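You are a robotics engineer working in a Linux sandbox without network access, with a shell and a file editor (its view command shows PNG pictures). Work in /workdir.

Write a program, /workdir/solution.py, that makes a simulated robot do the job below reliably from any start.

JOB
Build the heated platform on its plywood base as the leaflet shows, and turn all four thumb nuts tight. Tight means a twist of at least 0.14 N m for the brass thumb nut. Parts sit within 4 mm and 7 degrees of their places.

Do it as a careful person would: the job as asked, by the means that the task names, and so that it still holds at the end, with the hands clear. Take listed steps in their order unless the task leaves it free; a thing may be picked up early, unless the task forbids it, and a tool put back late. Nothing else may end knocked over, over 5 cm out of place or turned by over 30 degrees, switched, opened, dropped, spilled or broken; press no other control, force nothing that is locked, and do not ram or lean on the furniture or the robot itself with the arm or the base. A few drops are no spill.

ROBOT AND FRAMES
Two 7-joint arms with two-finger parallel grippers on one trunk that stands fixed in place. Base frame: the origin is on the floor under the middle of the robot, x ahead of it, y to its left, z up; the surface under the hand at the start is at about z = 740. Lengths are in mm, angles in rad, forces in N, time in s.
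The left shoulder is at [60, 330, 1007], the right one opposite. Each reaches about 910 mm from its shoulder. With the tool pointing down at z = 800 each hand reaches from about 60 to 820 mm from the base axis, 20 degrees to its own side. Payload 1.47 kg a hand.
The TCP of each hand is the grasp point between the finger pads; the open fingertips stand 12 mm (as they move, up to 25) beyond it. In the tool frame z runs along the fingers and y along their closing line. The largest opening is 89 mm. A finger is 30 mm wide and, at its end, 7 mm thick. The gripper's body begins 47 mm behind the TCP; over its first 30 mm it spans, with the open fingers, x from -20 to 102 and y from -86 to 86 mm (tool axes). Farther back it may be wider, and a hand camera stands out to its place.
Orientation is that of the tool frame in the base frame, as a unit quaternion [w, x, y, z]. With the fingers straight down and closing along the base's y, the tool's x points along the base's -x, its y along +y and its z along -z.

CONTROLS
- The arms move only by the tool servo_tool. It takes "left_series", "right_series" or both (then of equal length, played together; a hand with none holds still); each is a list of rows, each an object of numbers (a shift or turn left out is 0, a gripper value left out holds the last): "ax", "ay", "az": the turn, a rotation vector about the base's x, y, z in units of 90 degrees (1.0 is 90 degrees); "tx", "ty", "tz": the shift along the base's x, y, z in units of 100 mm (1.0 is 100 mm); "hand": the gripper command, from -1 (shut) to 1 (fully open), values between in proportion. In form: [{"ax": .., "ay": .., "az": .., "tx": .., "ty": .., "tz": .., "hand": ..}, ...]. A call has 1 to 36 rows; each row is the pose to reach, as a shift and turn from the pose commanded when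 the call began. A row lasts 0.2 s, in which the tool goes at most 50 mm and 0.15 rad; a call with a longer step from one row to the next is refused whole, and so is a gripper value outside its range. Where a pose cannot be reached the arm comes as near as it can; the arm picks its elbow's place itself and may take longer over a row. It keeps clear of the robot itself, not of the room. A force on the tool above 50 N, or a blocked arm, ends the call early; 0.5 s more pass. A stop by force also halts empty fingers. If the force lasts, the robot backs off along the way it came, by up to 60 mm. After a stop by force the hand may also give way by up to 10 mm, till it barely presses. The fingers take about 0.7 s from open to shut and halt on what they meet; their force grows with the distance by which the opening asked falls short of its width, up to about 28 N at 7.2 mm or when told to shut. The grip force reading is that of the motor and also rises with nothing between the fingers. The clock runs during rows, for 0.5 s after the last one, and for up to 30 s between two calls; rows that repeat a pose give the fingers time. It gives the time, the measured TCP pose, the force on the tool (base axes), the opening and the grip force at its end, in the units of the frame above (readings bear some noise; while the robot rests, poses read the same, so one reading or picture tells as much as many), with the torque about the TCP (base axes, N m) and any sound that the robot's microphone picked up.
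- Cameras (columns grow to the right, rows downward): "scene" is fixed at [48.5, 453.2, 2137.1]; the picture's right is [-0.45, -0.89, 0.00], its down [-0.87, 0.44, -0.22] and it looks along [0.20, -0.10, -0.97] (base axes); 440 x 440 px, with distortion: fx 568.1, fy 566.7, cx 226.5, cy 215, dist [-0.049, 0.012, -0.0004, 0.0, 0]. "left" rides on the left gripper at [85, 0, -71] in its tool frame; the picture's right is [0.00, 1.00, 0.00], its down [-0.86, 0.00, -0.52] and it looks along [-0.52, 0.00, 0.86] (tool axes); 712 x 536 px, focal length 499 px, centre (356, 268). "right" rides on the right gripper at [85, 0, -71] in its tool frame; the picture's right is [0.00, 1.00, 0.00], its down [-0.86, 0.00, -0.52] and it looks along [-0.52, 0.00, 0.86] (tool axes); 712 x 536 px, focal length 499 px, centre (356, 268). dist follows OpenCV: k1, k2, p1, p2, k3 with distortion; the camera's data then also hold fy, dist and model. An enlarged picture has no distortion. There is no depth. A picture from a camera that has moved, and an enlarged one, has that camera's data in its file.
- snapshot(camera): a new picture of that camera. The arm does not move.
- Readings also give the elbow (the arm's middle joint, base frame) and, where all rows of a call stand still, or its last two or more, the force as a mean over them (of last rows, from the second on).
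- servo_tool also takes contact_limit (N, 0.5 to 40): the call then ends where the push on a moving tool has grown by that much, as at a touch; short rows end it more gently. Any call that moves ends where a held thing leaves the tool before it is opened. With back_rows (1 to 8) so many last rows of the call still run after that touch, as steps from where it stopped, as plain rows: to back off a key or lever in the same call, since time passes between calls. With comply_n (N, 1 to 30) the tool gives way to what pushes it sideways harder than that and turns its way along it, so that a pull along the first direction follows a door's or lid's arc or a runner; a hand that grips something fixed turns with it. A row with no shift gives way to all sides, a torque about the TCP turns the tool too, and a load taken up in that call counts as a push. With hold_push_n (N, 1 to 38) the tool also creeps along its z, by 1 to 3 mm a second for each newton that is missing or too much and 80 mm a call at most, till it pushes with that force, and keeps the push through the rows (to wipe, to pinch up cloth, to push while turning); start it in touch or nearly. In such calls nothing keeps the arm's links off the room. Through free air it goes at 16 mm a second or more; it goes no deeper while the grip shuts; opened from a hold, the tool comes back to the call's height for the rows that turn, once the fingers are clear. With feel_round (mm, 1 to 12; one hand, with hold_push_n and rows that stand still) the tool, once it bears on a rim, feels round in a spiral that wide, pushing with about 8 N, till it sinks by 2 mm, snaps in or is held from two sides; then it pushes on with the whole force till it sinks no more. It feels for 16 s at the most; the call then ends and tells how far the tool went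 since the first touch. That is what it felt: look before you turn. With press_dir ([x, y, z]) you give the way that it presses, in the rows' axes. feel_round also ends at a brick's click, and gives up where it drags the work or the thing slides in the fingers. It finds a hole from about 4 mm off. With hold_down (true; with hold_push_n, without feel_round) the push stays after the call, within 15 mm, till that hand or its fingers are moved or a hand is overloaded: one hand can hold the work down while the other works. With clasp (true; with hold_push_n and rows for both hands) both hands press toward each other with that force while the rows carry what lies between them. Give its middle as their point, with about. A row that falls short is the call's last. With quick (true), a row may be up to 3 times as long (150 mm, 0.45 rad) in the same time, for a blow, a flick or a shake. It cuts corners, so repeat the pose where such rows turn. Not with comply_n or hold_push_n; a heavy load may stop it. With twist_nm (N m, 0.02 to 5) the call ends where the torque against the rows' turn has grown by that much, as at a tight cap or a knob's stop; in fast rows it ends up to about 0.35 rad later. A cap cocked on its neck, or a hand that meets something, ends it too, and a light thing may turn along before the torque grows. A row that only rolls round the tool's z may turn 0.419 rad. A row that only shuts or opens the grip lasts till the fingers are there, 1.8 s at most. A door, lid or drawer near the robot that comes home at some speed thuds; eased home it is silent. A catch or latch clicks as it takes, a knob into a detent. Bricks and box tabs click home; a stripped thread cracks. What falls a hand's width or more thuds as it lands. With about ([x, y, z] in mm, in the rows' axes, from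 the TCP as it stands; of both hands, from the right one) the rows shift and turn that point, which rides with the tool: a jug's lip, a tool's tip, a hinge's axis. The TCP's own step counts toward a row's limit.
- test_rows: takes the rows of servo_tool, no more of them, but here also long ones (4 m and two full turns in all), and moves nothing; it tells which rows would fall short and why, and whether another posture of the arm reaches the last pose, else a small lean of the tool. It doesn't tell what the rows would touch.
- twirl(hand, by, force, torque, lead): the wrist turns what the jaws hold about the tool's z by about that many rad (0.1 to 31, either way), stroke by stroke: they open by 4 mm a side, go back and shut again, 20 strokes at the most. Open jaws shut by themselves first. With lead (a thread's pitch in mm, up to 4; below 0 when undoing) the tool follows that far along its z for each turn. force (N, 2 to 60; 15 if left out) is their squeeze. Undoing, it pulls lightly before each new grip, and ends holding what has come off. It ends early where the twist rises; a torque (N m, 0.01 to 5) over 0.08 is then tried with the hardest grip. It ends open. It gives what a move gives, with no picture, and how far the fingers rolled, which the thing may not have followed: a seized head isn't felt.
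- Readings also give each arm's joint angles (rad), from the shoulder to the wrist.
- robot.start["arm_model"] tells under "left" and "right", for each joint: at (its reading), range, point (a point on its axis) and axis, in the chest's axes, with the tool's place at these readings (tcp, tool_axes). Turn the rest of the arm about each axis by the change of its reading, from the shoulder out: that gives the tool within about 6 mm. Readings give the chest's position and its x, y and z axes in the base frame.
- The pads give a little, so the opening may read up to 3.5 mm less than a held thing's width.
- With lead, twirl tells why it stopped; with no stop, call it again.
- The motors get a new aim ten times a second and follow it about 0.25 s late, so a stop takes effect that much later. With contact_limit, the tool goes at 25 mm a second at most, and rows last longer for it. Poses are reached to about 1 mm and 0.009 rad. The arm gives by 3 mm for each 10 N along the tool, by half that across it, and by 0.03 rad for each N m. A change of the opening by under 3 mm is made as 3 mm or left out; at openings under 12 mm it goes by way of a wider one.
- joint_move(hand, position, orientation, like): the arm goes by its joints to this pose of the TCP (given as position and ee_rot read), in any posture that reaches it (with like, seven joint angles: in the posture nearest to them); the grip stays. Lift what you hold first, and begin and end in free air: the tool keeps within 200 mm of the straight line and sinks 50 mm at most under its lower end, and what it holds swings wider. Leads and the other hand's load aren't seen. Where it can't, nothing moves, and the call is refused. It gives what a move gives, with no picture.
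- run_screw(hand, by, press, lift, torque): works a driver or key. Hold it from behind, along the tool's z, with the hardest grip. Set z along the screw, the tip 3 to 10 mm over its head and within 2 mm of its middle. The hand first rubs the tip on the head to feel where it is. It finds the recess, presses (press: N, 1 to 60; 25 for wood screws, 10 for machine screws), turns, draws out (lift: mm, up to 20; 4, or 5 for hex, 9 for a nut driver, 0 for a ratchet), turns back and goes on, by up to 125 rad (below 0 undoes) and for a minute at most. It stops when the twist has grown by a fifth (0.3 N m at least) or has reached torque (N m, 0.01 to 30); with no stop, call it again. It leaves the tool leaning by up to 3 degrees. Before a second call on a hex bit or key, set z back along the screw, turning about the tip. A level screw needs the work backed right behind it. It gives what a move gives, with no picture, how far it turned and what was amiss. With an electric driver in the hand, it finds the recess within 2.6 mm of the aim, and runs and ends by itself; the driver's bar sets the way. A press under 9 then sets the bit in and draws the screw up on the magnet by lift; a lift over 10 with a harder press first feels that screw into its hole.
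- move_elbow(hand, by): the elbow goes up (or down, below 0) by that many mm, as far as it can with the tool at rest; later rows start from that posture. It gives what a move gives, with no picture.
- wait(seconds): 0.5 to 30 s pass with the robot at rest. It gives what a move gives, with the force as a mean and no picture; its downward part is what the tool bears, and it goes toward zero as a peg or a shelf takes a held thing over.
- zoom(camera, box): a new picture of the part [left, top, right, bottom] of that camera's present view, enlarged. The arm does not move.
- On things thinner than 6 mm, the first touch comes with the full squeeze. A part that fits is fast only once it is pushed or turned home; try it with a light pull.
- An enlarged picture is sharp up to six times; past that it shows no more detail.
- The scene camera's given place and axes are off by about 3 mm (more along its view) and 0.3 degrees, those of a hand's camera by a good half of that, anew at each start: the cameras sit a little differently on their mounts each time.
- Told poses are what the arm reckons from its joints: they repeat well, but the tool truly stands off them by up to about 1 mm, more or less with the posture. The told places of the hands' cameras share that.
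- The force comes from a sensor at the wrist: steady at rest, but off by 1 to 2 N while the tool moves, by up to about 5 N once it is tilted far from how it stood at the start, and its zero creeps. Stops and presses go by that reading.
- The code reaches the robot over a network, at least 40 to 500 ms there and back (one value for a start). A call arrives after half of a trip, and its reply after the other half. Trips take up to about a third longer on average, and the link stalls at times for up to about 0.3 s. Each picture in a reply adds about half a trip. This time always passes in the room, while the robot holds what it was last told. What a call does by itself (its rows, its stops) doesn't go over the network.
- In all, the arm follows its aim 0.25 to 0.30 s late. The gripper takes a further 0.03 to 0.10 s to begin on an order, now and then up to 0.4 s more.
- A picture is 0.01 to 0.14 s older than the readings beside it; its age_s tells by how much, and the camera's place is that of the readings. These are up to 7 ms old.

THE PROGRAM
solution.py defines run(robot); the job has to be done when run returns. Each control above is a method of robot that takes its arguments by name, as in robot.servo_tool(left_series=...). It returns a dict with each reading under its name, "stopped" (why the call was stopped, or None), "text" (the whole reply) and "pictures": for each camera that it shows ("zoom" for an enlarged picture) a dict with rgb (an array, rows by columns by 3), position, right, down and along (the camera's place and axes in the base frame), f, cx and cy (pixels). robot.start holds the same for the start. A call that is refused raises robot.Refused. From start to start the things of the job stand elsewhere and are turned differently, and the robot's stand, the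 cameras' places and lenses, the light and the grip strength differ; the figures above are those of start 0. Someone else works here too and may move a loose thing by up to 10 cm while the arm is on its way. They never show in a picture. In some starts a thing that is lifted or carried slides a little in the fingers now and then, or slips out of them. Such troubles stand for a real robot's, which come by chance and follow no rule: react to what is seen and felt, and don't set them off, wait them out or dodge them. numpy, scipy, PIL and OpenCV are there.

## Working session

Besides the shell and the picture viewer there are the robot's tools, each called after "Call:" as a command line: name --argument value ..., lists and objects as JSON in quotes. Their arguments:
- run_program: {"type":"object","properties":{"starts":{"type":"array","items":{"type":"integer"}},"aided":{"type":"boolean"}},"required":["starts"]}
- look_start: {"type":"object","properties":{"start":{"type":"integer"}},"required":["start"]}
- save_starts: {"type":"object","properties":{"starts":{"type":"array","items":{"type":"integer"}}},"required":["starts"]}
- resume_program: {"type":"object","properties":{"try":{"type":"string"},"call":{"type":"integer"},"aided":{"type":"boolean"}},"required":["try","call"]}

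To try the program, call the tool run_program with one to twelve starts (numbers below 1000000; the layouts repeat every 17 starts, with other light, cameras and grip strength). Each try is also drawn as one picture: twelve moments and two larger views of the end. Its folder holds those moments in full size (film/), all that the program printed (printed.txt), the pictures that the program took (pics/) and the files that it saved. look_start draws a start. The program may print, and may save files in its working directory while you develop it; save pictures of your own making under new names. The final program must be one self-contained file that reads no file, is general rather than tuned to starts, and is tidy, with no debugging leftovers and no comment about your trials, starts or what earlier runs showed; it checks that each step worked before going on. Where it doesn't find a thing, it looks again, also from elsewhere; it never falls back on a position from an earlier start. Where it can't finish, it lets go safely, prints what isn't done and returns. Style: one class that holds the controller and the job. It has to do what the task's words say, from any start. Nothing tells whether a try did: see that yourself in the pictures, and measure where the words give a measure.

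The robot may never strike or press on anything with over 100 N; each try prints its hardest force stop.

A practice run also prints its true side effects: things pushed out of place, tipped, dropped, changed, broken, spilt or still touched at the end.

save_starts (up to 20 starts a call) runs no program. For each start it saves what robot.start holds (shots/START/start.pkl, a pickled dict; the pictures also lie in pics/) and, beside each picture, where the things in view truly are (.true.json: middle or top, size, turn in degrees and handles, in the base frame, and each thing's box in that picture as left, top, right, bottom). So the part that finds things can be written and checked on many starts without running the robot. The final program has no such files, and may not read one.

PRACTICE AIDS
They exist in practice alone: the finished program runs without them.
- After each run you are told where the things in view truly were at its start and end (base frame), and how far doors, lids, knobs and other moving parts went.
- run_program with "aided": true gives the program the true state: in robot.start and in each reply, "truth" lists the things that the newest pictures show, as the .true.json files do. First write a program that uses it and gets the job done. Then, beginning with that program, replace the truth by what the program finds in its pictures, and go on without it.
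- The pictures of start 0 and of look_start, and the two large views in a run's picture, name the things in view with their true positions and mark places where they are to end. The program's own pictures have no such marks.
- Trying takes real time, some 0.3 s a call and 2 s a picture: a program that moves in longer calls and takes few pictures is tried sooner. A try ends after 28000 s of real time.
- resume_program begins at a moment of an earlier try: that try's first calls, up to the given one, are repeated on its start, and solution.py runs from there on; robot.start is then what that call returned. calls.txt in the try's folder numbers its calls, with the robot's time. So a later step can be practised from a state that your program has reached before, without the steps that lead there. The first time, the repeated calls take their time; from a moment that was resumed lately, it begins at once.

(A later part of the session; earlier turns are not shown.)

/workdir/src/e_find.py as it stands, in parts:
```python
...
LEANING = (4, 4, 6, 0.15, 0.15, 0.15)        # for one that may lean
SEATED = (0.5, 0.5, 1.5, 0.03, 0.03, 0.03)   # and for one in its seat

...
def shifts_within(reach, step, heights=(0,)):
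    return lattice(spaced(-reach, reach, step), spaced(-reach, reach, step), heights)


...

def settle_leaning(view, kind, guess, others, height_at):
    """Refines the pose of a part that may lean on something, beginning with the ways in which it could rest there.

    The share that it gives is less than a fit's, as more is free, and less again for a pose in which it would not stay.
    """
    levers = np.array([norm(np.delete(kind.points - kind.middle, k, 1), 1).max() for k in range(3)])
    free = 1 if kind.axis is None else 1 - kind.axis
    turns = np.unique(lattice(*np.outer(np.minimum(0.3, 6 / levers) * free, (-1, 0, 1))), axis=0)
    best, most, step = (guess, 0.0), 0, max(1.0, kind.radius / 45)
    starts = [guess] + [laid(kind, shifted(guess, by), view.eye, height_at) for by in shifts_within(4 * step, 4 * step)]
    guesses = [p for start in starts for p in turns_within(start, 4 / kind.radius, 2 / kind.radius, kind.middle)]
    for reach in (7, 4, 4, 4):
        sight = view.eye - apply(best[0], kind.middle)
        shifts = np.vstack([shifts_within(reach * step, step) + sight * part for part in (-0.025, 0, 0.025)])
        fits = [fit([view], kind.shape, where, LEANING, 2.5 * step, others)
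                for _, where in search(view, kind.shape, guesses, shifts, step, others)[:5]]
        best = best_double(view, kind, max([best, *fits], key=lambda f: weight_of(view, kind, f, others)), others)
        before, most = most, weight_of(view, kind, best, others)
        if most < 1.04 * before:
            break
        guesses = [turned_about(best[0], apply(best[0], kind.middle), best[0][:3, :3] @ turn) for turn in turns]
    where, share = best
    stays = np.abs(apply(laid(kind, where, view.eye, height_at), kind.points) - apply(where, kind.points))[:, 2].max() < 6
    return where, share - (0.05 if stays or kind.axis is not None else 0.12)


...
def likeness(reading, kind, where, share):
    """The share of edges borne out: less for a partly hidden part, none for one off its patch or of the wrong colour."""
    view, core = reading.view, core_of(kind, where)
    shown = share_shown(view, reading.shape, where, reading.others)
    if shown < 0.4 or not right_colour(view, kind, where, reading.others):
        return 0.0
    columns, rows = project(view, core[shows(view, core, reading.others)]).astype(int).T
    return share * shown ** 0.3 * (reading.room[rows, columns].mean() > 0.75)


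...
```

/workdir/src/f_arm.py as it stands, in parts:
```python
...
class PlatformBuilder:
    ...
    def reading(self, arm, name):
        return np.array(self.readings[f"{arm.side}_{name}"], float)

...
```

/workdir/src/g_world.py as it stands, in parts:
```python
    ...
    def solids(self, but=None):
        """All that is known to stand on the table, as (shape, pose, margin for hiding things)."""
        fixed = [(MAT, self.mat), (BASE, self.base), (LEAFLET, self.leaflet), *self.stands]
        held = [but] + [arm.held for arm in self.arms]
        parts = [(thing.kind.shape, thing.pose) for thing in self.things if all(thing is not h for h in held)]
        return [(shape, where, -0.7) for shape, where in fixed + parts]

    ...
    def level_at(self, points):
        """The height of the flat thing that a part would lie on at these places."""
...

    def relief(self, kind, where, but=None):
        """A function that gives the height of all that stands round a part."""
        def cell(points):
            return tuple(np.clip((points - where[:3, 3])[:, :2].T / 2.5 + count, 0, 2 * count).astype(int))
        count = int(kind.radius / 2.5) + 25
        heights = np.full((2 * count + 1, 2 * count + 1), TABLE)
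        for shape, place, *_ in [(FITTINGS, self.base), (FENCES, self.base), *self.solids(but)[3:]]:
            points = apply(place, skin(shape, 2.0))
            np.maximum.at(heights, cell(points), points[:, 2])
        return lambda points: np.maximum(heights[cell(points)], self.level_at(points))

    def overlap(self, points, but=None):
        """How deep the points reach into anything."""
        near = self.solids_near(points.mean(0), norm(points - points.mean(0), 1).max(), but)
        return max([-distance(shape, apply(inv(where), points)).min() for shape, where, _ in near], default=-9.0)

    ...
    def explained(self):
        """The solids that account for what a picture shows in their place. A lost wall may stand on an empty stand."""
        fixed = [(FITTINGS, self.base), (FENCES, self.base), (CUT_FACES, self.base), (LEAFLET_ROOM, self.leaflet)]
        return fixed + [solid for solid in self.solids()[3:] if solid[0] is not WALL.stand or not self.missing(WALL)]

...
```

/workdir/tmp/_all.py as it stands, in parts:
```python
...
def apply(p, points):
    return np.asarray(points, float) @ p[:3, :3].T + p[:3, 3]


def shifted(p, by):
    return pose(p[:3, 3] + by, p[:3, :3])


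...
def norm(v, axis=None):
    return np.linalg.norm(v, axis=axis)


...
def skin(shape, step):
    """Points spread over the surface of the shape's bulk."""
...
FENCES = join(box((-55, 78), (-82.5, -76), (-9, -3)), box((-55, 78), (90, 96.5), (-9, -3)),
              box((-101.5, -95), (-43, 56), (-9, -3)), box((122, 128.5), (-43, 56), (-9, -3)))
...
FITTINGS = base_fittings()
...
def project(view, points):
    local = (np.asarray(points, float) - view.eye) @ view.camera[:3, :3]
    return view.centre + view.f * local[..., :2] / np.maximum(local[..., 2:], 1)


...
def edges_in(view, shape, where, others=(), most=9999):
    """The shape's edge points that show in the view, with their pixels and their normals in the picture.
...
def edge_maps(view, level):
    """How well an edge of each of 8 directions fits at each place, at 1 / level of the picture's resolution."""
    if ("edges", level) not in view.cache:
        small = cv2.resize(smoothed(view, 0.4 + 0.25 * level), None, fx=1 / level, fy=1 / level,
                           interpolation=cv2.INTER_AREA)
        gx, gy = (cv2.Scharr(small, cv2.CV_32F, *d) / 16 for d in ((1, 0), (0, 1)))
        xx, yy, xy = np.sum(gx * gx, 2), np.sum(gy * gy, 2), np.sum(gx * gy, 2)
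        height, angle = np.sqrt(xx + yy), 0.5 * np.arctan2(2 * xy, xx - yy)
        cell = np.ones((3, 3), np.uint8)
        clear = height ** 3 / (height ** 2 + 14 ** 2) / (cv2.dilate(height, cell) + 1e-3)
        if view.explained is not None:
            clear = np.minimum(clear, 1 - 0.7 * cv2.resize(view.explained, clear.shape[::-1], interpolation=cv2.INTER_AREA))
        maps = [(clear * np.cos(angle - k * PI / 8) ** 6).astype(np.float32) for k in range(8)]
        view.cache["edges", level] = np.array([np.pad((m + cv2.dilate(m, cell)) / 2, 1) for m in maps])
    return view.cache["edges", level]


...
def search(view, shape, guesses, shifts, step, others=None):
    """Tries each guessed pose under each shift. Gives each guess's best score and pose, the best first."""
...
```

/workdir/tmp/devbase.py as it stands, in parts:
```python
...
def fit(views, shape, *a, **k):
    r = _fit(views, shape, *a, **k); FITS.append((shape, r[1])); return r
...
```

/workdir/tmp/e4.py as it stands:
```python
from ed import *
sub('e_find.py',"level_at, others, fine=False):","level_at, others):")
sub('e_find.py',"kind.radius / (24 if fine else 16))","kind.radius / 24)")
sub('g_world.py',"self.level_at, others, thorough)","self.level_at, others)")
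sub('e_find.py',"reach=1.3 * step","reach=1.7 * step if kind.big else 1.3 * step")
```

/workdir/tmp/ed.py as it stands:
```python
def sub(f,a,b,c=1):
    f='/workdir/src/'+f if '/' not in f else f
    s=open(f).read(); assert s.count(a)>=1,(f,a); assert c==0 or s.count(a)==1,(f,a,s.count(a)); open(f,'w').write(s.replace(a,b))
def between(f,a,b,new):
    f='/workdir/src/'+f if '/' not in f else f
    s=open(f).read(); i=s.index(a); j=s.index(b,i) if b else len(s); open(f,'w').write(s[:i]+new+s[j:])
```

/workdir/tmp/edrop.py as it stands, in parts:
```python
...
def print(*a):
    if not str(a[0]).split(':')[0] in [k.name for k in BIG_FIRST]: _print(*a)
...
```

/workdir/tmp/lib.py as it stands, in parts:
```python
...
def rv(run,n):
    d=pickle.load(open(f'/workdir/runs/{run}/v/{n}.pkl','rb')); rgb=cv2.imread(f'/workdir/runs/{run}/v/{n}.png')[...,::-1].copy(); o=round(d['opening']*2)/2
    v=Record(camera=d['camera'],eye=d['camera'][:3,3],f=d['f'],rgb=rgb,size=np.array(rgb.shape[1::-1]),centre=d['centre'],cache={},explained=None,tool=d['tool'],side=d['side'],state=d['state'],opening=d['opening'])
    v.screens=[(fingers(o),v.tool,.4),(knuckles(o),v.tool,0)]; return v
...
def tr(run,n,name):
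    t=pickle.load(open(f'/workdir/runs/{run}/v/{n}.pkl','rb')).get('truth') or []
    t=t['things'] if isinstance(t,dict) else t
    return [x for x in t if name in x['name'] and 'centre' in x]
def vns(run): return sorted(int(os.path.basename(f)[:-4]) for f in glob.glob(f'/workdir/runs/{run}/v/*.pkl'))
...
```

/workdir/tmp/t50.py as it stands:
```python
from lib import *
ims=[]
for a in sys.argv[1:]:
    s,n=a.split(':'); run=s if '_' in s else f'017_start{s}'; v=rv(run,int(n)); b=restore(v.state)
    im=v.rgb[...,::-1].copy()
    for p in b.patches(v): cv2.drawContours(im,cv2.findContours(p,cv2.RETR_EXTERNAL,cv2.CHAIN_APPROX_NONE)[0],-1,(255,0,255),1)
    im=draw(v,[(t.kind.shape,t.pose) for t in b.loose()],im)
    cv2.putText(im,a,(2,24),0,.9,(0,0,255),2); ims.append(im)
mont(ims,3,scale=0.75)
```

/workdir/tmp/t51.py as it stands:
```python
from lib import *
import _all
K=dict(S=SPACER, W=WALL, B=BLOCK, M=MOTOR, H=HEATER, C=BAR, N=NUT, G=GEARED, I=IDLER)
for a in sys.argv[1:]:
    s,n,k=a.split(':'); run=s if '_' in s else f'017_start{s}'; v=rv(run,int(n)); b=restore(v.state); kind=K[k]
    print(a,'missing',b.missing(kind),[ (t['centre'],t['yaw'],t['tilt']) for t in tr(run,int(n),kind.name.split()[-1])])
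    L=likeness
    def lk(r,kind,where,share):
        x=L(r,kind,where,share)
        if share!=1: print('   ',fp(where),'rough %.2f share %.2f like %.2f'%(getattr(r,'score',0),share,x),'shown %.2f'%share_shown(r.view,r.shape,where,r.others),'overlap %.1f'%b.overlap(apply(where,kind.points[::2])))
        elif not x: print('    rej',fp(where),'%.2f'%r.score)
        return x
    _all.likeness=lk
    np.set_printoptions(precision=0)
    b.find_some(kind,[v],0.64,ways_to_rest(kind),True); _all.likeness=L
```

Call:
run_program --starts '[55,60,63,66]' --aided true

```text
start 55: the program ran to its end; ended at 1808 s after 744 calls; force stops 0; side effects: none; picture: runs/018_start55/film.png
truly, at the start (base frame, mm): platform wall middle [581.0, 552.0, 767.0], turned -90.0 degrees; clamp bar middle [323.0, 426.0, 755.0], turned -60.0 degrees; idler roller middle [458.0, 455.0, 769.0], turned -90.0 degrees; platform wall middle [581.0, 28.0, 767.0], turned -90.0 degrees; geared roller middle [464.0, 125.0, 769.0], turned -90.0 degrees; nylon spacer middle [356.0, 671.0, 761.0], turned 146.0 degrees; bearing block middle [556.0, 478.0, 761.0], turned -72.0 degrees; nylon spacer middle [417.0, 590.0, 761.0], turned -96.0 degrees; bearing block middle [486.0, 517.0, 761.0], turned 108.0 degrees; nylon spacer middle [378.0, 519.0, 761.0], turned 29.0 degrees; bearing block middle [436.0, 484.0, 761.0], turned 178.0 degrees; nylon spacer middle [412.0, 513.0, 761.0], turned 104.0 degrees; bearing block middle [343.0, 525.0, 761.0], turned 0.0 degrees; platform heater middle [489.0, 600.0, 768.0], turned -90.0 degrees; roller motor middle [518.0, -41.0, 765.0], turned -116.0 degrees; brass thumb nut middle [400.0, 27.0, 756.0], turned -135.0 degrees
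truly, at the end (base frame, mm): platform wall middle [562.0, 502.0, 759.0], turned -77.0 degrees; clamp bar middle [519.0, 303.0, 788.0], turned -90.0 degrees; idler roller middle [474.0, 375.0, 776.0], turned -91.0 degrees; platform wall middle [536.0, 304.0, 767.0], turned -90.0 degrees; clamp bar middle [428.0, 303.0, 788.0], turned 90.0 degrees; geared roller middle [480.0, 237.0, 774.0], turned 71.0 degrees; nylon spacer middle [428.0, 258.0, 771.0], turned 62.0 degrees; bearing block middle [539.0, 473.0, 756.0], turned -72.0 degrees; nylon spacer middle [428.0, 349.0, 771.0], turned -126.0 degrees; bearing block middle [535.0, 375.0, 776.0], turned 90.0 degrees; bearing block middle [412.0, 374.0, 771.0], turned -91.0 degrees; nylon spacer middle [520.0, 349.0, 771.0], turned 57.0 degrees; bearing block middle [536.0, 232.0, 776.0], turned -92.0 degrees; platform heater middle [473.0, 303.0, 790.0], turned -90.0 degrees; roller motor middle [520.0, 203.0, 775.0], turned -90.0 degrees; brass thumb nut middle [520.0, 350.0, 804.0], turned -127.0 degrees
n the way in 
[260 649s] TROUBLE bearing block the fingers met something on the way in 
[265 659s] TROUBLE bearing block the fingers met something on the way in 
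[309 737s] TROUBLE bearing block it did not stay in its seat 
[327 758s] PUSH bearing block [555.94 478.08 761.09] r[ -0.07  -0.06 -72.19]
[331 765s] TROUBLE bearing block the fingers met something on the way in 
[337 776s] TROUBLE bearing block the fingers met something on the way in 
[340 783s] TROUBLE bearing block it is not where it was 
[342 787s] PUSH bearing block [539.68 472.63 756.34] r[ 76.98 -55.69 -55.7 ]
[342 787s] TROUBLE bearing block it is out of reach 
[344 813s] HUNT ['bearing block'] -> [] [('bearing block', '[539.61 471.78 756.36] r[ 76.84 -55.94 -55.98]', 0.93, 'truth bearing block [-0.61  1.22 -0.36] yaw -72.0 tilt 90')] 26s
[344 813s] PUSH bearing block [539.61 471.78 756.36] r[ 76.84 -55.94 -55.98]
[344 813s] TROUBLE bearing block it is out of reach 
[346 824s] PUSH bearing block [539.71 471.84 756.37] r[ 76.89 -55.85 -55.88]
[346 824s] TROUBLE bearing block it is out of reach 
[348 835s] PUSH bearing block [539.79 471.93 756.35] r[ 76.84 -55.96 -55.99]
[348 835s] TROUBLE bearing block it is out of reach 
[350 847s] PUSH bearing block [539.81 471.98 756.36] r[ 76.87 -55.89 -55.92]
[350 847s] TROUBLE bearing block it is out of reach 
[350 847s] INSTALL bearing block [ 72. -62.  16.] False 89s real 1416
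[401 1001s] HUNT ['heater'] -> ['wall'] [('heater', '[488.36 605.37 759.54] r[  0.01   0.   -90.09]', 0.95, 'truth platform heater [-0.36  0.64  0.56] yaw -90.0 tilt 0')] 56s
[632 1464s] TROUBLE geared roller it did not stay in its seat 
[648 1493s] TROUBLE geared roller it did not stay in its seat 
[665 1533s] TROUBLE geared roller it did not stay in its seat 
[683 1581s] TROUBLE geared roller it did not stay in its seat 
[683 1581s] PUSH geared roller [472.36 231.51 772.13] r[ 15.91   7.27 -89.03]
[692 1608s] PUSH geared roller [474.14 237.05 772.11] r[-12.71 -20.8  -94.79]
[702 1669s] HUNT ['geared roller'] -> [] [('geared roller', '[474.66 237.55 772.61] r[ 14.59   3.83 -93.98]', 0.8, 'truth geared roller [ 0.89 -0.15  0.9 ] yaw 85.0 tilt 174')] 17s
[702 1669s] PUSH geared roller [474.66 237.55 772.61] r[ 14.59   3.83 -93.98]
[707 1708s] INSTALL geared roller [72.  0. 19.] False 302s real 3389
[711 1726s] HUNT ['geared roller'] -> [] [('geared roller', '[474.5  237.45 772.18] r[  4.52  -4.96 -95.21]', 0.78, 'truth geared roller [ 1.05 -0.04  1.35] yaw 71.0 tilt 112')] 18s

start 60: the program ran to its end; ended at 1389 s after 617 calls; force stops 0; side effects: none; picture: runs/018_start60/film.png
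truly, at the start (base frame, mm): platform wall middle [631.0, 602.0, 767.0], turned -90.0 degrees; clamp bar middle [372.0, 472.0, 755.0], turned -60.0 degrees; idler roller middle [508.0, 505.0, 769.0], turned -90.0 degrees; platform wall middle [631.0, 78.0, 767.0], turned -90.0 degrees; clamp bar middle [385.0, 337.0, 755.0], turned 127.0 degrees; geared roller middle [513.0, 175.0, 769.0], turned -90.0 degrees; nylon spacer middle [404.0, 727.0, 761.0], turned 5.0 degrees; bearing block middle [673.0, 557.0, 751.0], turned 38.0 degrees; nylon spacer middle [485.0, 557.0, 761.0], turned -92.0 degrees; bearing block middle [418.0, 600.0, 761.0], turned -124.0 degrees; nylon spacer middle [526.0, 727.0, 761.0], turned 150.0 degrees; bearing block middle [457.0, 598.0, 761.0], turned 71.0 degrees; nylon spacer middle [392.0, 649.0, 761.0], turned 8.0 degrees; bearing block middle [400.0, 559.0, 761.0], turned -118.0 degrees; platform heater middle [539.0, 650.0, 768.0], turned -90.0 degrees; roller motor middle [597.0, 30.0, 765.0], turned -2.0 degrees
truly, at the end (base frame, mm): platform wall middle [461.0, 352.0, 767.0], turned 90.0 degrees; clamp bar middle [477.0, 351.0, 788.0], turned -90.0 degrees; idler roller middle [523.0, 424.0, 779.0], turned -89.0 degrees; platform wall middle [585.0, 352.0, 767.0], turned -90.0 degrees; clamp bar middle [570.0, 352.0, 788.0], turned 90.0 degrees; geared roller middle [530.0, 280.0, 779.0], turned -90.0 degrees; nylon spacer middle [478.0, 398.0, 771.0], turned -2.0 degrees; bearing block middle [585.0, 425.0, 776.0], turned 90.0 degrees; nylon spacer middle [570.0, 398.0, 771.0], turned -111.0 degrees; bearing block middle [461.0, 280.0, 776.0], turned -90.0 degrees; nylon spacer middle [570.0, 307.0, 771.0], turned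 146.0 degrees; bearing block middle [460.0, 424.0, 776.0], turned 90.0 degrees; bearing block middle [586.0, 280.0, 776.0], turned -90.0 degrees; platform heater middle [523.0, 352.0, 790.0], turned -90.0 degrees; roller motor middle [569.0, 252.0, 775.0], turned -90.0 degrees; brass thumb nut middle [569.0, 306.0, 804.0], turned -45.0 degrees
[10 25s] survey missing [] base [522.91 353.76 758.81] r[  0.    -0.   -89.93] real 94
[157 368s] PUSH wall [620.71 602.98 762.49] r[ 88.28 -87.11 -55.11]
[190 544s] PUSH wall [532.27  50.17 751.91] r[ 69.28 -69.48 -69.33]

start 63: the program ran to its end; ended at 1598 s after 655 calls; force stops 0; side effects: none; picture: runs/018_start63/film.png
truly, at the start (base frame, mm): platform wall middle [531.0, 552.0, 767.0], turned -90.0 degrees; clamp bar middle [270.0, 440.0, 755.0], turned 50.0 degrees; idler roller middle [408.0, 455.0, 769.0], turned -90.0 degrees; platform wall middle [531.0, 28.0, 767.0], turned -90.0 degrees; clamp bar middle [285.0, 214.0, 755.0], turned -90.0 degrees; geared roller middle [413.0, 125.0, 769.0], turned -90.0 degrees; nylon spacer middle [327.0, 635.0, 761.0], turned -13.0 degrees; bearing block middle [473.0, 525.0, 761.0], turned -90.0 degrees; nylon spacer middle [364.0, 671.0, 761.0], turned 49.0 degrees; bearing block middle [441.0, 493.0, 761.0], turned -147.0 degrees; nylon spacer middle [289.0, 635.0, 761.0], turned -90.0 degrees; bearing block middle [363.0, 515.0, 761.0], turned -1.0 degrees; nylon spacer middle [332.0, 582.0, 761.0], turned -128.0 degrees; bearing block middle [321.0, 542.0, 761.0], turned 35.0 degrees; platform heater middle [439.0, 600.0, 768.0], turned -90.0 degrees; brass thumb nut middle [400.0, 74.0, 756.0], turned -97.0 degrees
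truly, at the end (base frame, mm): platform wall middle [486.0, 303.0, 767.0], turned -90.0 degrees; clamp bar middle [470.0, 303.0, 788.0], turned 90.0 degrees; idler roller middle [424.0, 375.0, 779.0], turned -90.0 degrees; platform wall middle [362.0, 303.0, 767.0], turned -90.0 degrees; clamp bar middle [378.0, 303.0, 788.0], turned 90.0 degrees; geared roller middle [430.0, 231.0, 779.0], turned -90.0 degrees; bearing block middle [486.0, 375.0, 776.0], turned -90.0 degrees; nylon spacer middle [378.0, 257.0, 771.0], turned 8.0 degrees; bearing block middle [362.0, 231.0, 776.0], turned -90.0 degrees; nylon spacer middle [378.0, 349.0, 771.0], turned 167.0 degrees; bearing block middle [486.0, 231.0, 776.0], turned -90.0 degrees; nylon spacer middle [470.0, 349.0, 771.0], turned -118.0 degrees; bearing block middle [362.0, 376.0, 776.0], turned 90.0 degrees; platform heater middle [424.0, 303.0, 790.0], turned -90.0 degrees; roller motor middle [470.0, 202.0, 775.0], turned -90.0 degrees; brass thumb nut middle [470.0, 258.0, 804.0], turned 13.0 degrees
[10 27s] survey missing ['motor'] base [423.2  302.56 758.78] r[  0.    -0.   -89.96] real 100
[27 122s] HUNT ['motor'] -> ['motor'] [] 95s
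[49 170s] HUNT ['motor', 'spacer'] -> ['motor'] [('spacer', '[331.3  581.23 760.65] r[-0.01  0.01 -0.  ]', 1.0, 'truth nylon spacer [-0.3  -0.23  0.35] yaw -124.0 tilt 0')] 30s
[86 269s] HUNT ['motor', 'spacer'] -> [] [('spacer', '[326.64 635.07 760.65] r[ 0. -0. -0.]', 1.0, 'truth nylon spacer [ 0.36 -0.07  0.35] yaw 0.0 tilt 0'), ('motor', '[ 363.64 -112.18  746.17] r[12.49 -3.81 26.27]', 0.77, 'truth roller motor [-0.07  0.98  1.75] yaw 25.0 tilt 13')] 29s
[88 299s] TROUBLE spacer it is not where it was 
[166 476s] HUNT ['wall'] -> [] [('wall', '[531.21 552.25 759.47] r[ -0.03  -0.   -89.85]', 0.87, 'truth platform wall [-0.21 -0.25 -0.22] yaw -90.0 tilt 0')] 17s
[430 1070s] TROUBLE clamp bar the fingers met something on the way in

start 66: the program ran to its end; ended at 1282 s after 588 calls; force stops 0; side effects: none; picture: runs/018_start66/film.png
truly, at the start (base frame, mm): platform wall middle [581.0, 502.0, 767.0], turned -90.0 degrees; clamp bar middle [367.0, 385.0, 755.0], turned -101.0 degrees; idler roller middle [458.0, 405.0, 769.0], turned -90.0 degrees; platform wall middle [581.0, -22.0, 767.0], turned -90.0 degrees; clamp bar middle [351.0, 95.0, 755.0], turned 88.0 degrees; geared roller middle [463.0, 75.0, 769.0], turned -90.0 degrees; nylon spacer middle [416.0, 592.0, 761.0], turned 24.0 degrees; bearing block middle [615.0, 415.0, 751.0], turned -81.0 degrees; nylon spacer middle [361.0, 544.0, 761.0], turned 114.0 degrees; bearing block middle [463.0, 475.0, 761.0], turned -82.0 degrees; nylon spacer middle [423.0, 467.0, 761.0], turned -146.0 degrees; bearing block middle [380.0, 480.0, 761.0], turned -116.0 degrees; nylon spacer middle [339.0, 622.0, 761.0], turned -115.0 degrees; bearing block middle [343.0, 475.0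, 761.0], turned 0.0 degrees; platform heater middle [489.0, 550.0, 768.0], turned -90.0 degrees; roller motor middle [471.0, -50.0, 765.0], turned -158.0 degrees
truly, at the end (base frame, mm): platform wall middle [535.0, 253.0, 767.0], turned -90.0 degrees; clamp bar middle [520.0, 253.0, 788.0], turned -91.0 degrees; idler roller middle [474.0, 325.0, 779.0], turned -90.0 degrees; platform wall middle [411.0, 254.0, 767.0], turned -90.0 degrees; clamp bar middle [428.0, 254.0, 788.0], turned 90.0 degrees; geared roller middle [479.0, 181.0, 779.0], turned -90.0 degrees; nylon spacer middle [520.0, 208.0, 771.0], turned -78.0 degrees; bearing block middle [411.0, 181.0, 776.0], turned -90.0 degrees; nylon spacer middle [427.0, 207.0, 771.0], turned -106.0 degrees; bearing block middle [536.0, 326.0, 776.0], turned -90.0 degrees; nylon spacer middle [520.0, 299.0, 771.0], turned 178.0 degrees; bearing block middle [412.0, 326.0, 776.0], turned 90.0 degrees; nylon spacer middle [427.0, 299.0, 771.0], turned 144.0 degrees; bearing block middle [535.0, 181.0, 776.0], turned -90.0 degrees; platform heater middle [473.0, 253.0, 790.0], turned -90.0 degrees; roller motor middle [519.0, 152.0, 775.0], turned -90.0 degrees
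[10 25s] survey missing [] base [473.51 252.55 758.92] r[ -0.     0.   -89.85] real 80
[45 118s] TROUBLE spacer it is not where it was
```

```bash
cd /workdir; grep -E "TROUBLE|HUNT|PUSH|INSTALL wall|choose wall|inspect wall|DROP" runs/018_start55/log.txt | awk '{n=substr($1,2)+0; if(n>=130&&n<=235)print}' | sed -E 's/ +/ /g; s/truth [a-z ]+\[/tr[/' | cut -c1-240
```

```text
[142 328s] INSTALL wall [ 0. 62. 0.] True 105s real 586
[169 472s] HUNT ['wall'] -> [] [('wall', '[606.31 572.42 745.24] r[ 7.28 -1.9 -89.68]', 0.64, 'no truth')] 144s
[169 472s] choose wall [606.31 572.42 745.24] direct left cost 2.9 w 5 open [15.0, 13.0] tool [-0. 0. 44.49] r[180. 0. 0.] tilts [7, 0] 0.3cpu
[171 481s] inspect wall [606.03 568.2 745.23] r[ 7.22 -1.86 -89.8 ] d[-0.28 -4.22 -0.01] r[-0. 0.06 -0.12] [0.5 0.51 0.3 0.3 0.15 0.21 0.22 0.32 0.61 0.62 0.75 0.3 0.73 0.73 0.72 0.74 0.26 0.58 0.55 0.24 0.61 0.57 0.54 0.55 0.55 0.55 0.57 0
[171 481s] choose wall [606.03 568.2 745.23] direct left cost 2.9 w 5 open [15.0, 13.0] tool [-0. 0. 44.46] r[180. 0. 0.] tilts [7, 0] 0.3cpu
[173 487s] inspect wall [606.57 565.98 741.29] r[ 6.39 -1.64 -89.81] d[ 0.54 -2.22 -3.93] r[-0.39 0.67 0.01] [0.52 0.55 0.34 0.18 0.14 0.29 0.16 0.32 0.6 0.59 0.24 0.59 0.75 0.74 0.75 0.72 0.21 0.23 0.61 0.59 0.61 0.59 0.53 0.57 0.58 0.57 0
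[173 487s] choose wall [606.57 565.98 741.29] direct left cost 7.9 w 5 open [15.0, 13.0] tool [-72. 0. 33.72] r[180. 0. 0.] tilts [6, 0] 0.3cpu
[175 493s] inspect wall [604.94 580.4 753.74] r[ 1.71 -5.13 -90.04] d[-1.63 14.42 12.44] r[-5.19 0.76 -0.41] [0.53 0.53 0.49 0.54 0.37 0.38 0.12 0.29 0.8 0.72 0.73 0.8 0.7 0.81 0.81 0.82 0.82 0.19 0.82 0.81 0.83 0.2 0.18 0.86 0.86 0.87 0.84
[175 493s] choose wall [604.94 580.4 753.74] direct left cost 2.1 w 5 open [15.0, 13.0] tool [-0. 0. 35.27] r[180. 0. 0.] tilts [5, 0] 0.3cpu
[177 498s] inspect wall [605.19 579.84 753.72] r[ 1.65 -5.08 -90.06] d[ 0.24 -0.56 -0.02] r[-0. 0.06 -0.03] [0.62 0.6 0.16 0.3 0.45 0.28 0.17 0.18 0.27 0.3 0.31 0.75 0.21 0.74 0.73 0.77 0.26 0.4 0.75 0.75 0.73 0.25 0.31 0.74 0.75 0.75 0.32 
[181 508s] TROUBLE wall the fingers did not close on it 
[181 508s] choose wall [605.19 579.84 753.72] direct left cost 2.4 w 5 open [15.0, 13.0] tool [-0. 0. 35.29] r[ 0. 180. 0.] tilts [5, 0] 0.5cpu
[184 515s] inspect wall [600.66 576.58 753.71] r[ 1.52 -4.94 -89.89] d[-4.53 -3.27 -0.01] r[0. 0.18 0.18] [0.38 0.64 0.46 0.36 0.36 0.36 0.27 0.35 0.74 0.68 0.68 0.68 0.7 0.7 0.68 0.68 0.2 0.24 0.72 0.71 0.72 0.19 0.27 0.73 0.73 0.73 0.69 0
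[184 515s] choose wall [600.66 576.58 753.71] direct left cost 3.1 w 5 open [15.0, 13.0] tool [-0. 0. 35.22] r[ 0. 180. 0.] tilts [5, 0] 0.4cpu
[186 523s] inspect wall [604.82 573.71 753.71] r[ 1.65 -5.08 -90.04] d[ 4.16 -2.87 -0. ] r[ 0. -0.17 -0.15] [0.61 0.71 0.4 0.39 0.25 0.24 0.27 0.12 0.71 0.7 0.73 0.7 0.69 0.71 0.69 0.69 0.38 0.33 0.74 0.76 0.71 0.69 0.71 0.72 0.7 0.73 0.22 
[186 523s] choose wall [604.82 573.71 753.71] direct left cost 3.1 w 5 open [15.0, 13.0] tool [-0. 0. 35.26] r[ 0. 180. 0.] tilts [5, 0] 0.5cpu
[188 531s] inspect wall [600.45 571.19 753.7 ] r[ 1.52 -4.93 -89.9 ] d[-4.38 -2.52 -0.01] r[0. 0.18 0.14] [0.35 0.64 0.41 0.42 0.4 0.34 0.31 0.35 0.69 0.69 0.7 0.7 0.7 0.71 0.72 0.71 0.2 0.2 0.7 0.71 0.7 0.15 0.15 0.67 0.67 0.72 0.68 0.73 0
[188 531s] choose wall [600.45 571.19 753.7 ] direct left cost 3.1 w 5 open [15.0, 13.0] tool [-0. 0. 35.24] r[ 0. 180. 0.] tilts [5, 0] 0.3cpu
[190 538s] inspect wall [599.98 571.27 753.7 ] r[ 1.59 -5.02 -90.02] d[-0.47 0.08 -0. ] r[-0. -0.1 -0.12] [0.71 0.69 0.34 0.28 0.26 0.28 0.3 0.21 0.71 0.71 0.74 0.71 0.69 0.7 0.69 0.7 0.55 0.72 0.67 0.7 0.74 0.68 0.68 0.74 0.72 0.72 0.72 0.
[194 548s] TROUBLE wall the fingers did not close on it 
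[194 548s] INSTALL wall [ 0. -62. 0.] False 220s real 915
[198 554s] TROUBLE bearing block the fingers met something on the way in 
[203 562s] DROP bearing block 1 from [436.96 507. 797.71] at [436.96 507. 827.5 ]
[205 565s] TROUBLE bearing block it slipped out of the fingers 
[207 567s] HUNT ['bearing block'] -> [] [('bearing block', '[436.97 489.17 760.85] r[-0.03 0. -2.1 ]', 0.82, 'tr[ 0.03 -0.17 0.15] yaw 178.0 tilt 0')] 3s
[230 600s] DROP bearing block 2 from [436.88 489.41 798.48] at [436.88 489.41 858.28]
[232 603s] TROUBLE bearing block it slipped out of the fingers 
[234 606s] HUNT ['bearing block'] -> [] [('bearing block', '[439.24 503.47 756.35] r[ 4.98 124.95 124.95]', 1.0, 'tr[-0.24 0.53 -0.35] yaw 176.0 tilt 90')] 4s
```

```bash
cd /workdir; grep -E "TROUBLE|HUNT|PUSH|INSTALL wall|choose wall|handover|DROP" runs/018_start55/log.txt | awk '{n=substr($1,2)+0; if(n>=95&&n<=142)print}' | sed -E 's/ +/ /g; s/truth [a-z ]+\[/tr[/' | cut -c1-200; ls runs/018_start55/v | grep png | sort -n | awk -F. '$1>105&&$1<175' | tr '\n' ' '; cd tmp; OMP_NUM_THREADS=1 python3 t50.py 018_start55:10 018_start55:144 018_start55:146 018_start55:148 018_start55:169 018_start55:171
```

```text
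[106 223s] choose wall [580.93 551.86 759.54] direct left cost 2.0 w 5 open [15.0, 13.0] tool [-0. 0. 31.47] r[ 0. 180. 0.] tilts [0, 0] 0.6cpu
[111 232s] DROP wall 3 from [580.91 551.94 798.92] at [573.27 510.41 857.84]
[113 235s] TROUBLE wall it slipped out of the fingers 
[123 292s] HUNT ['wall'] -> ['wall'] [] 57s
[123 292s] choose wall [580.44 27.08 759.57] direct left cost 2.0 w 5 open [15.0, 13.0] tool [-0. 0. 31.47] r[180. 0. 0.] tilts [0, 0] 0.4cpu
[142 328s] INSTALL wall [ 0. 62. 0.] True 105s real 586
106.png 108.png 115.png 117.png 119.png 121.png 123.png 125.png 130.png 132.png 136.png 139.png 142.png 144.png 146.png 148.png 150.png 152.png 154.png 156.png 158.png 160.png 162.png 165.png 167.png 169.png 171.png 173.png Traceback (most recent call last):
  File "/workdir/tmp/t50.py", line 6, in <module>
    for p in b.patches(v): cv2.drawContours(im,cv2.findContours(p,cv2.RETR_EXTERNAL,cv2.CHAIN_APPROX_NONE)[0],-1,(255,0,255),1)
             ~~~~~~~~~^^^
  File "/workdir/tmp/_all.py", line 1404, in patches
    found = strange_patches(view, solids, self.base, self.mat)
  File "/workdir/tmp/_all.py", line 814, in strange_patches
    bare, colours = bare > grown(cover(view, [(BOARD, board)]), 2 * scale), view.rgb.astype(np.float32)
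                                 ~~~~~^^^^^^^^^^^^^^^^^^^^^^^^
  File "/workdir/tmp/_all.py", line 766, in cover
    pixels = np.clip(project(view, apply(where, corners)), -9999, 9999)
                                   ~~~~~^^^^^^^^^^^^^^^^
  File "/workdir/tmp/_all.py", line 41, in apply
    return np.asarray(points, float) @ p[:3, :3].T + p[:3, 3]
                                       ~^^^^^^^^
TypeError: 'NoneType' object is not subscriptable
```

```bash
cd /workdir/tmp; OMP_NUM_THREADS=1 python3 t50.py 018_start55:115 018_start55:119 018_start55:146 018_start55:148 018_start55:169 018_start55:177; python3 -c "
from lib import *
print(tr('018_start55',115,'wall'))"
```

```text
[{'name': 'platform wall', 'centre': [567.0, 504.0, 767.0], 'size': [168.0, 5.0, 33.0], 'yaw': -88.0, 'tilt': 6, 'foot_top_z': [750.0, 783.0]}, {'name': 'platform wall', 'centre': [581.0, 28.0, 767.0], 'size': [168.0, 5.0, 33.0], 'yaw': -90.0, 'tilt': 0, 'foot_top_z': [751.0, 784.0]}]
```

View /workdir/tmp/a.png

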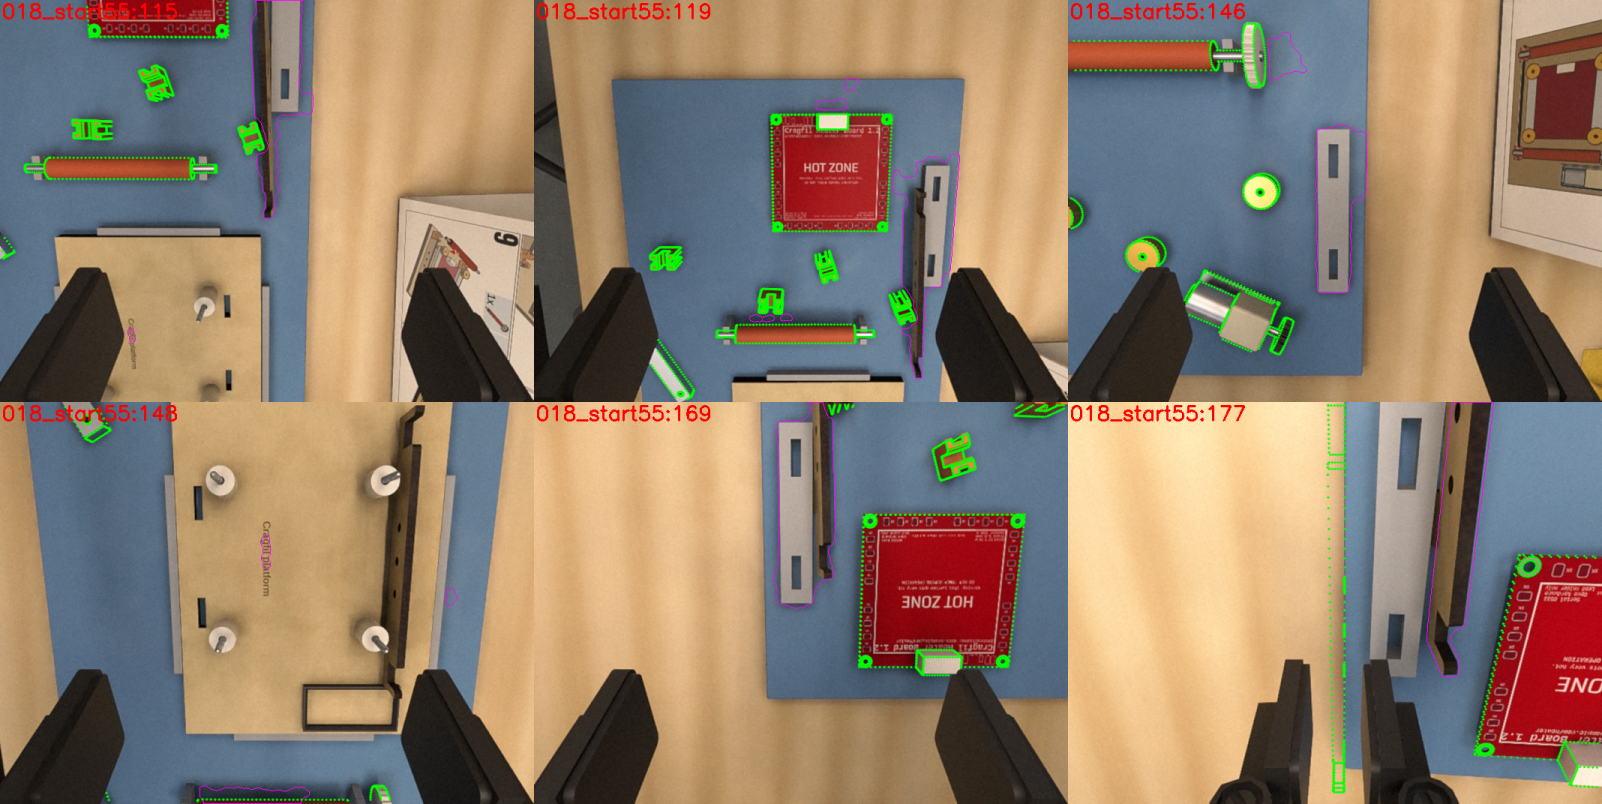

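```bash
cd /workdir/tmp; OMP_NUM_THREADS=1 python3 t51.py 018_start55:119:W 018_start55:115:W | cut -c1-120
```

```text
018_start55:119:W missing 1 [([567.0, 504.0, 767.0], -88.0, 6), ([581.0, 28.0, 767.0], -90.0, 0)]
    rej [496. 683. 758.] r[0. 0. 0.] 0.52
    [563. 530. 771.] r[-0. -0. 90.] rough 0.51 share 0.44 like 0.43 shown 0.99 overlap 1.1
    rej [494. 685. 748.] r[0. 0. 0.] 0.50
    [562. 530. 771.] r[-0.  0. 87.] rough 0.49 share 0.47 like 0.47 shown 0.99 overlap 1.6
    rej [496. 683. 758.] r[ 0.  0. -4.] 0.49
    [569. 516. 769.] r[ 0. -0. 86.] rough 0.47 share 0.36 like 0.36 shown 0.98 overlap 1.5
    rej [497. 685. 748.] r[ 0.  0. -4.] 0.46
    [565. 505. 759.] r[-0. -0. 92.] rough 0.46 share 0.63 like 0.63 shown 0.98 overlap 1.1
    [571. 514. 760.] r[-0.  0. 85.] rough 0.46 share 0.41 like 0.40 shown 0.94 overlap 4.6
    [565. 504. 758.] r[ -0.  -0. -88.] rough 0.45 share 0.68 like 0.67 shown 0.96 overlap 1.0
    rej [494. 684. 750.] r[0. 0. 0.] 0.41
    rej [496. 683. 760.] r[0. 0. 0.] 0.41
    [561. 528. 764.] r[70. 69. 69.] rough 0.36 share 0.36 like 0.35 shown 0.97 overlap 1.8
    rej [473. 465. 760.] r[ 0.  0. -8.] 0.36
    rej [473. 469. 760.] r[ 0.  0. -4.] 0.33
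    rej [473. 468. 758.] r[ 0.  0. -4.] 0.33
    rej [473. 468. 758.] r[ 0.  0. -8.] 0.33
    rej [467. 445. 752.] r[   4. -125. -125.] 0.29
    [576. 489. 749.] r[ 21.  -6. -85.] rough 0.67 share 0.68 like 0.66 shown 0.91 overlap 5.0
    [571. 515. 764.] r[ -4. -25.  93.] rough 0.63 share 0.67 like 0.66 shown 0.98 overlap 4.4
    [574. 516. 753.] r[-17. -12.  91.] rough 0.47 share 0.65 like 0.61 shown 0.78 overlap 4.7
    [563. 532. 761.] r[56. 65. 70.] rough 0.35 share 0.37 like 0.36 shown 0.90 overlap 4.7
018_start55:115:W missing 1 [([567.0, 504.0, 767.0], -88.0, 6), ([581.0, 28.0, 767.0], -90.0, 0)]
    [566. 486. 768.] r[  0.  -0. -88.] rough 0.62 share 0.71 like 0.68 shown 0.86 overlap 0.9
    [566. 474. 768.] r[  0.  -0. -88.] rough 0.62 share 0.67 like 0.67 shown 1.00 overlap 0.8
    [567. 464. 758.] r[ 0.  0. 92.] rough 0.60 share 0.64 like 0.64 shown 1.00 overlap 0.8
    [566. 450. 758.] r[ -0.   0. -91.] rough 0.60 share 0.51 like 0.51 shown 1.00 overlap 0.8
    [567. 463. 760.] r[ -0.   0. -88.] rough 0.54 share 0.54 like 0.54 shown 0.99 overlap 0.9
    [567. 466. 760.] r[-0. -0. 92.] rough 0.54 share 0.58 like 0.58 shown 0.99 overlap 0.9
    [558. 445. 752.] r[69. 69. 69.] rough 0.38 share 0.39 like 0.37 shown 0.83 overlap 4.5
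    rej [452. 340. 770.] r[ 0.  0. 86.] 0.28
    rej [449. 339. 770.] r[ 0.  0. 90.] 0.27
    rej [448. 339. 768.] r[  0.   0. -90.] 0.26
    rej [453. 331. 762.] r[ 66. -74. -74.] 0.26
    rej [447. 330. 762.] r[ 64. -77. -77.] 0.26
    rej [449. 342. 768.] r[ 0.  0. 90.] 0.25
    [566. 491. 758.] r[ -1.  -2. -88.] rough 0.68 share 0.68 like 0.64 shown 0.82 overlap 1.5
    [567. 466. 764.] r[ -3.  -4. -88.] rough 0.67 share 0.57 like 0.57 shown 1.00 overlap 0.9
    [566. 484. 761.] r[-3.  2. 92.] rough 0.64 share 0.65 like 0.64 shown 0.96 overlap 0.9
    [567. 467. 757.] r[ 7. -7. 92.] rough 0.58 share 0.55 like 0.54 shown 0.93 overlap 4.9
    [560. 444. 745.] r[69. 70. 70.] rough 0.37 share -0.12 like 0.00 shown 0.00 overlap 4.3
```

```bash
cd /workdir/tmp; cp -r ../src src_018; cat > e6.py <<'E'
from ed import *
between('g_world.py','    def relief(','    def overlap(','''    def relief(self, kind, where, but=None):
        """A function for the height of all that stands round a part: at points, or the least (-1) or most (1) near them."""
        def cell(points):
            return tuple(np.clip((points - where[:3, 3])[:, :2].T / 2.5 + count + 0.5, 0, 2 * count).astype(int))
        count = int(kind.radius / 2.5) + 25
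        heights = self.level_at(where[:3, 3] + shifts_within(2.5 * count, 2.5)).reshape(2 * count + 1, -1)
        for shape, place, *_ in [(FITTINGS, self.base), (FENCES, self.base), *self.solids(but)[3:]]:
            points = apply(place, skin(shape, 2.0))
            np.maximum.at(heights, cell(points), points[:, 2])
        maps = heights, cv2.dilate(heights, None), cv2.erode(heights, None)
        return lambda points, side=0: maps[side][cell(points)]

''')
sub('e_find.py','''def settle_leaning(''','''def grounded(kind, where, eye, height_at):
    """The nearest pose along the same sight line in which a part neither floats nor sinks into what is under it."""
    for _ in range(2):
        points, sight = apply(where, kind.points), eye - apply(where, kind.middle)
        least, most = np.percentile(height_at(points, -1) - points[:, 2], 98), (height_at(points, 1) - points[:, 2]).max()
        where = shifted(where, sight / sight[2] * np.clip(0, least, most + 0.5))
    return where


def settle_leaning(''')
sub('e_find.py','''    levers = np.array([norm(''','''    def refined(where):
        where, _ = fit([view], kind.shape, where, LEANING, 2.5 * step, others)
        return fit([view], kind.shape, grounded(kind, where, view.eye, height_at), PROPPED, 1.5 * step, others)
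    levers = np.array([norm(''')
sub('e_find.py',"    best, most, step = (guess, 0.0), 0, max(1.0, kind.radius / 45)\n","    step = max(1.0, kind.radius / 45)\n    best, most = refined(guess), 0\n")
sub('e_find.py',"""        fits = [fit([view], kind.shape, where, LEANING, 2.5 * step, others)
                for _, where in search(view, kind.shape, guesses, shifts, step, others)[:5]]
""","""        fits = [refined(where) for _, where in search(view, kind.shape, guesses, shifts, step, others)[:5]]
""")
sub('e_find.py',"SEATED = ","PROPPED = (4, 4, 0.7, 0.15, 0.15, 0.15)      # for one that may lean, at a known height\nSEATED = ")
sub('e_find.py','''    columns, rows = project(view, core[''','''    if view.explained is not None:
        columns, rows = edges_in(view, kind.shape, where, reading.others)[1].astype(int).T
        share *= min(1, 2 * (1 - view.explained[rows, columns].mean()))
    columns, rows = project(view, core[''')
E
python3 e6.py; sed -i 's/  _all.FINE=.*//' t49.py; export OMP_NUM_THREADS=1; python3 t51.py 018_start55:119:W 018_start55:169:W | grep -v rej | cut -c1-120;  (timeout 560 python3 t49.py wall 017_start17 018_start55 018_start60 > o1.txt 2>&1 &  timeout 560 python3 t49.py wall 017_start20 017_start27 017_start25 018_start63 018_start66 > o2.txt 2>&1; wait); cat o1.txt o2.txt
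```

```text
018_start55:119:W missing 1 [([567.0, 504.0, 767.0], -88.0, 6), ([581.0, 28.0, 767.0], -90.0, 0)]
    [563. 530. 771.] r[-0. -0. 90.] rough 0.51 share 0.44 like 0.43 shown 0.99 overlap 1.1
    [562. 530. 771.] r[-0.  0. 87.] rough 0.49 share 0.47 like 0.47 shown 0.99 overlap 1.6
    [569. 516. 769.] r[ 0. -0. 86.] rough 0.47 share 0.36 like 0.36 shown 0.98 overlap 1.5
    [565. 505. 759.] r[-0. -0. 92.] rough 0.46 share 0.63 like 0.63 shown 0.98 overlap 1.1
    [571. 514. 760.] r[-0.  0. 85.] rough 0.46 share 0.41 like 0.40 shown 0.94 overlap 4.6
    [565. 504. 758.] r[ -0.  -0. -88.] rough 0.45 share 0.68 like 0.67 shown 0.96 overlap 1.0
    [561. 528. 764.] r[70. 69. 69.] rough 0.36 share 0.36 like 0.35 shown 0.97 overlap 1.8
    [567. 504. 759.] r[  5.  -5. -88.] rough 0.67 share 0.72 like 0.72 shown 0.99 overlap -0.1
    [567. 504. 760.] r[-5. -5. 92.] rough 0.63 share 0.72 like 0.71 shown 0.93 overlap -0.2
    [575. 528. 766.] r[-19. -10.  90.] rough 0.47 share 0.55 like 0.54 shown 0.97 overlap 4.7
    [570. 528. 771.] r[53. 60. 75.] rough 0.35 share 0.46 like 0.44 shown 0.86 overlap -2.2
018_start55:169:W missing 1 [([567.0, 504.0, 767.0], -88.0, 6), ([535.0, 303.0, 767.0], -90.0, 0)]
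    [598. 582. 758.] r[ 0.  0. 90.] rough 0.58 share 0.32 like 0.32 shown 1.00 overlap 0.0
    [598. 582. 758.] r[ -0.   0. -90.] rough 0.58 share 0.32 like 0.32 shown 1.00 overlap 0.0
    [596. 580. 748.] r[-0. -0. 84.] rough 0.52 share 0.41 like 0.38 shown 0.75 overlap 3.7
    [606. 573. 749.] r[  0.  -0. -91.] rough 0.51 share 0.32 like 0.31 shown 0.98 overlap 0.2
    [597. 574. 768.] r[-0.  0. 90.] rough 0.51 share 0.41 like 0.40 shown 0.90 overlap -3.2
    [597. 574. 768.] r[ -0.  -0. -90.] rough 0.51 share 0.41 like 0.40 shown 0.90 overlap -3.2
    [605. 577. 760.] r[  0.  -0. -90.] rough 0.50 share 0.32 like 0.31 shown 0.98 overlap -1.2
    [606. 563. 752.] r[-5. -4. 90.] rough 0.40 share 0.65 like 0.36 shown 0.82 overlap -0.6
    [606. 563. 752.] r[  4.  -5. -90.] rough 0.40 share 0.65 like 0.36 shown 0.82 overlap -0.6
    [606. 573. 752.] r[-1. -8. 90.] rough 0.38 share 0.62 like 0.41 shown 0.97 overlap -0.6
    [606. 572. 747.] r[  7.  -2. -90.] rough 0.31 share 0.64 like 0.41 shown 0.90 overlap -0.5
start17 154 wall [511.0, 433.0, 772.0] -94.0 7 0.83/1 (2+17s)
start17 170 wall [504.0, 437.0, 772.0] -99.0 7 0.83/1 (1+13s)
start17 181 wall [495.0, 383.0, 773.0] -97.0 8 0.85/8 (1+5s)
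start17 193 wall [498.0, 387.0, 773.0] -95.0 8 0.88/6 (1+5s)
start17 198 wall [498.0, 387.0, 773.0] -95.0 8 0.81/1 (1+17s)
start17 213 wall [499.0, 384.0, 773.0] -93.0 8 0.93/2 (1+18s)
start17 218 wall [499.0, 384.0, 773.0] -93.0 8 0.83/1 (1+18s)
start17 234 wall [480.0, 332.0, 776.0] -83.0 0 0.95/1 (0+2s)
start17 240 wall [480.0, 332.0, 776.0] -83.0 0 0.86/1 (1+0s)
start17 249 wall [494.0, 336.0, 762.0] -80.0 90 - (0+15s)
start17 255 wall [494.0, 336.0, 762.0] -80.0 90 0.65/10 (0+10s)
start17 335 wall [489.0, 83.0, 768.0] -97.0 9 0.77/20 (1+10s)
start17 394 wall [488.0, 84.0, 768.0] -98.0 12 0.74/9 (1+9s)
start17 453 wall [441.0, 167.0, 785.0] -97.0 12 - (1+5s)
start55 119 wall [567.0, 504.0, 767.0] -88.0 6 0.72/0 (2+11s)
start60 138 wall [614.0, 602.0, 760.0] -90.0 116 0.85/1 (1+9s)
start60 174 wall [599.0, 565.0, 758.0] -97.0 74 0.76/4 (2+12s)
start20 372 wall [629.0, 648.0, 776.0] -90.0 0 0.88/1 (2+13s)
start20 391 wall [610.0, 236.0, 771.0] -89.0 7 0.86/14 (2+8s)
start20 423 wall [600.0, 314.0, 776.0] -89.0 0 0.85/1 (1+25s)
start20 429 wall [600.0, 314.0, 776.0] -89.0 0 - (1+9s)
start27 196 wall [626.0, 556.0, 773.0] -90.0 8 0.87/1 (3+19s)
start27 214 wall [602.0, 144.0, 752.0] -96.0 90 0.97/1 (2+12s)
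start27 297 wall [570.0, 117.0, 768.0] -122.0 27 0.81/2 (1+15s)
start27 363 wall [517.0, 228.0, 773.0] -116.0 93 0.92/1 (0+11s)
start27 378 wall [517.0, 228.0, 773.0] -116.0 93 0.89/1 (1+14s)
start25 110 wall [629.0, 447.0, 776.0] -90.0 0 0.89/2 (1+10s)
start25 393 wall [627.0, -63.0, 776.0] -90.0 0 0.86/1 (1+8s)
start63 166 wall [531.0, 552.0, 767.0] -90.0 0 0.87/0 (2+0s)
start63 195 wall [496.0, 77.0, 766.0] -90.0 22 - (1+8s)
start66 133 wall [581.0, 503.0, 767.0] -90.0 0 0.99/2 (1+0s)
start66 162 wall [553.0, 24.0, 766.0] -90.0 0 0.81/0 (1+0s)
```

```bash
cd /workdir/tmp; cat > t54.py <<'E'
from lib import *
run='018_start63'
for n in vns(run):
    if 10<n<87:
        v=rv(run,n); px=project(v,(360,-108,764))
        if 0<px[0]<712 and 0<px[1]<536: print(n,int(v.f),px.round(),end='; ')
E
OMP_NUM_THREADS=1 python3 t54.py
```

```text
24 498 [277. 348.]; 25 1570 [363. 277.]; 48 498 [276. 350.]; 49 1557 [359. 272.]; 85 498 [276. 351.]; 86 1829 [363. 314.]; 
```

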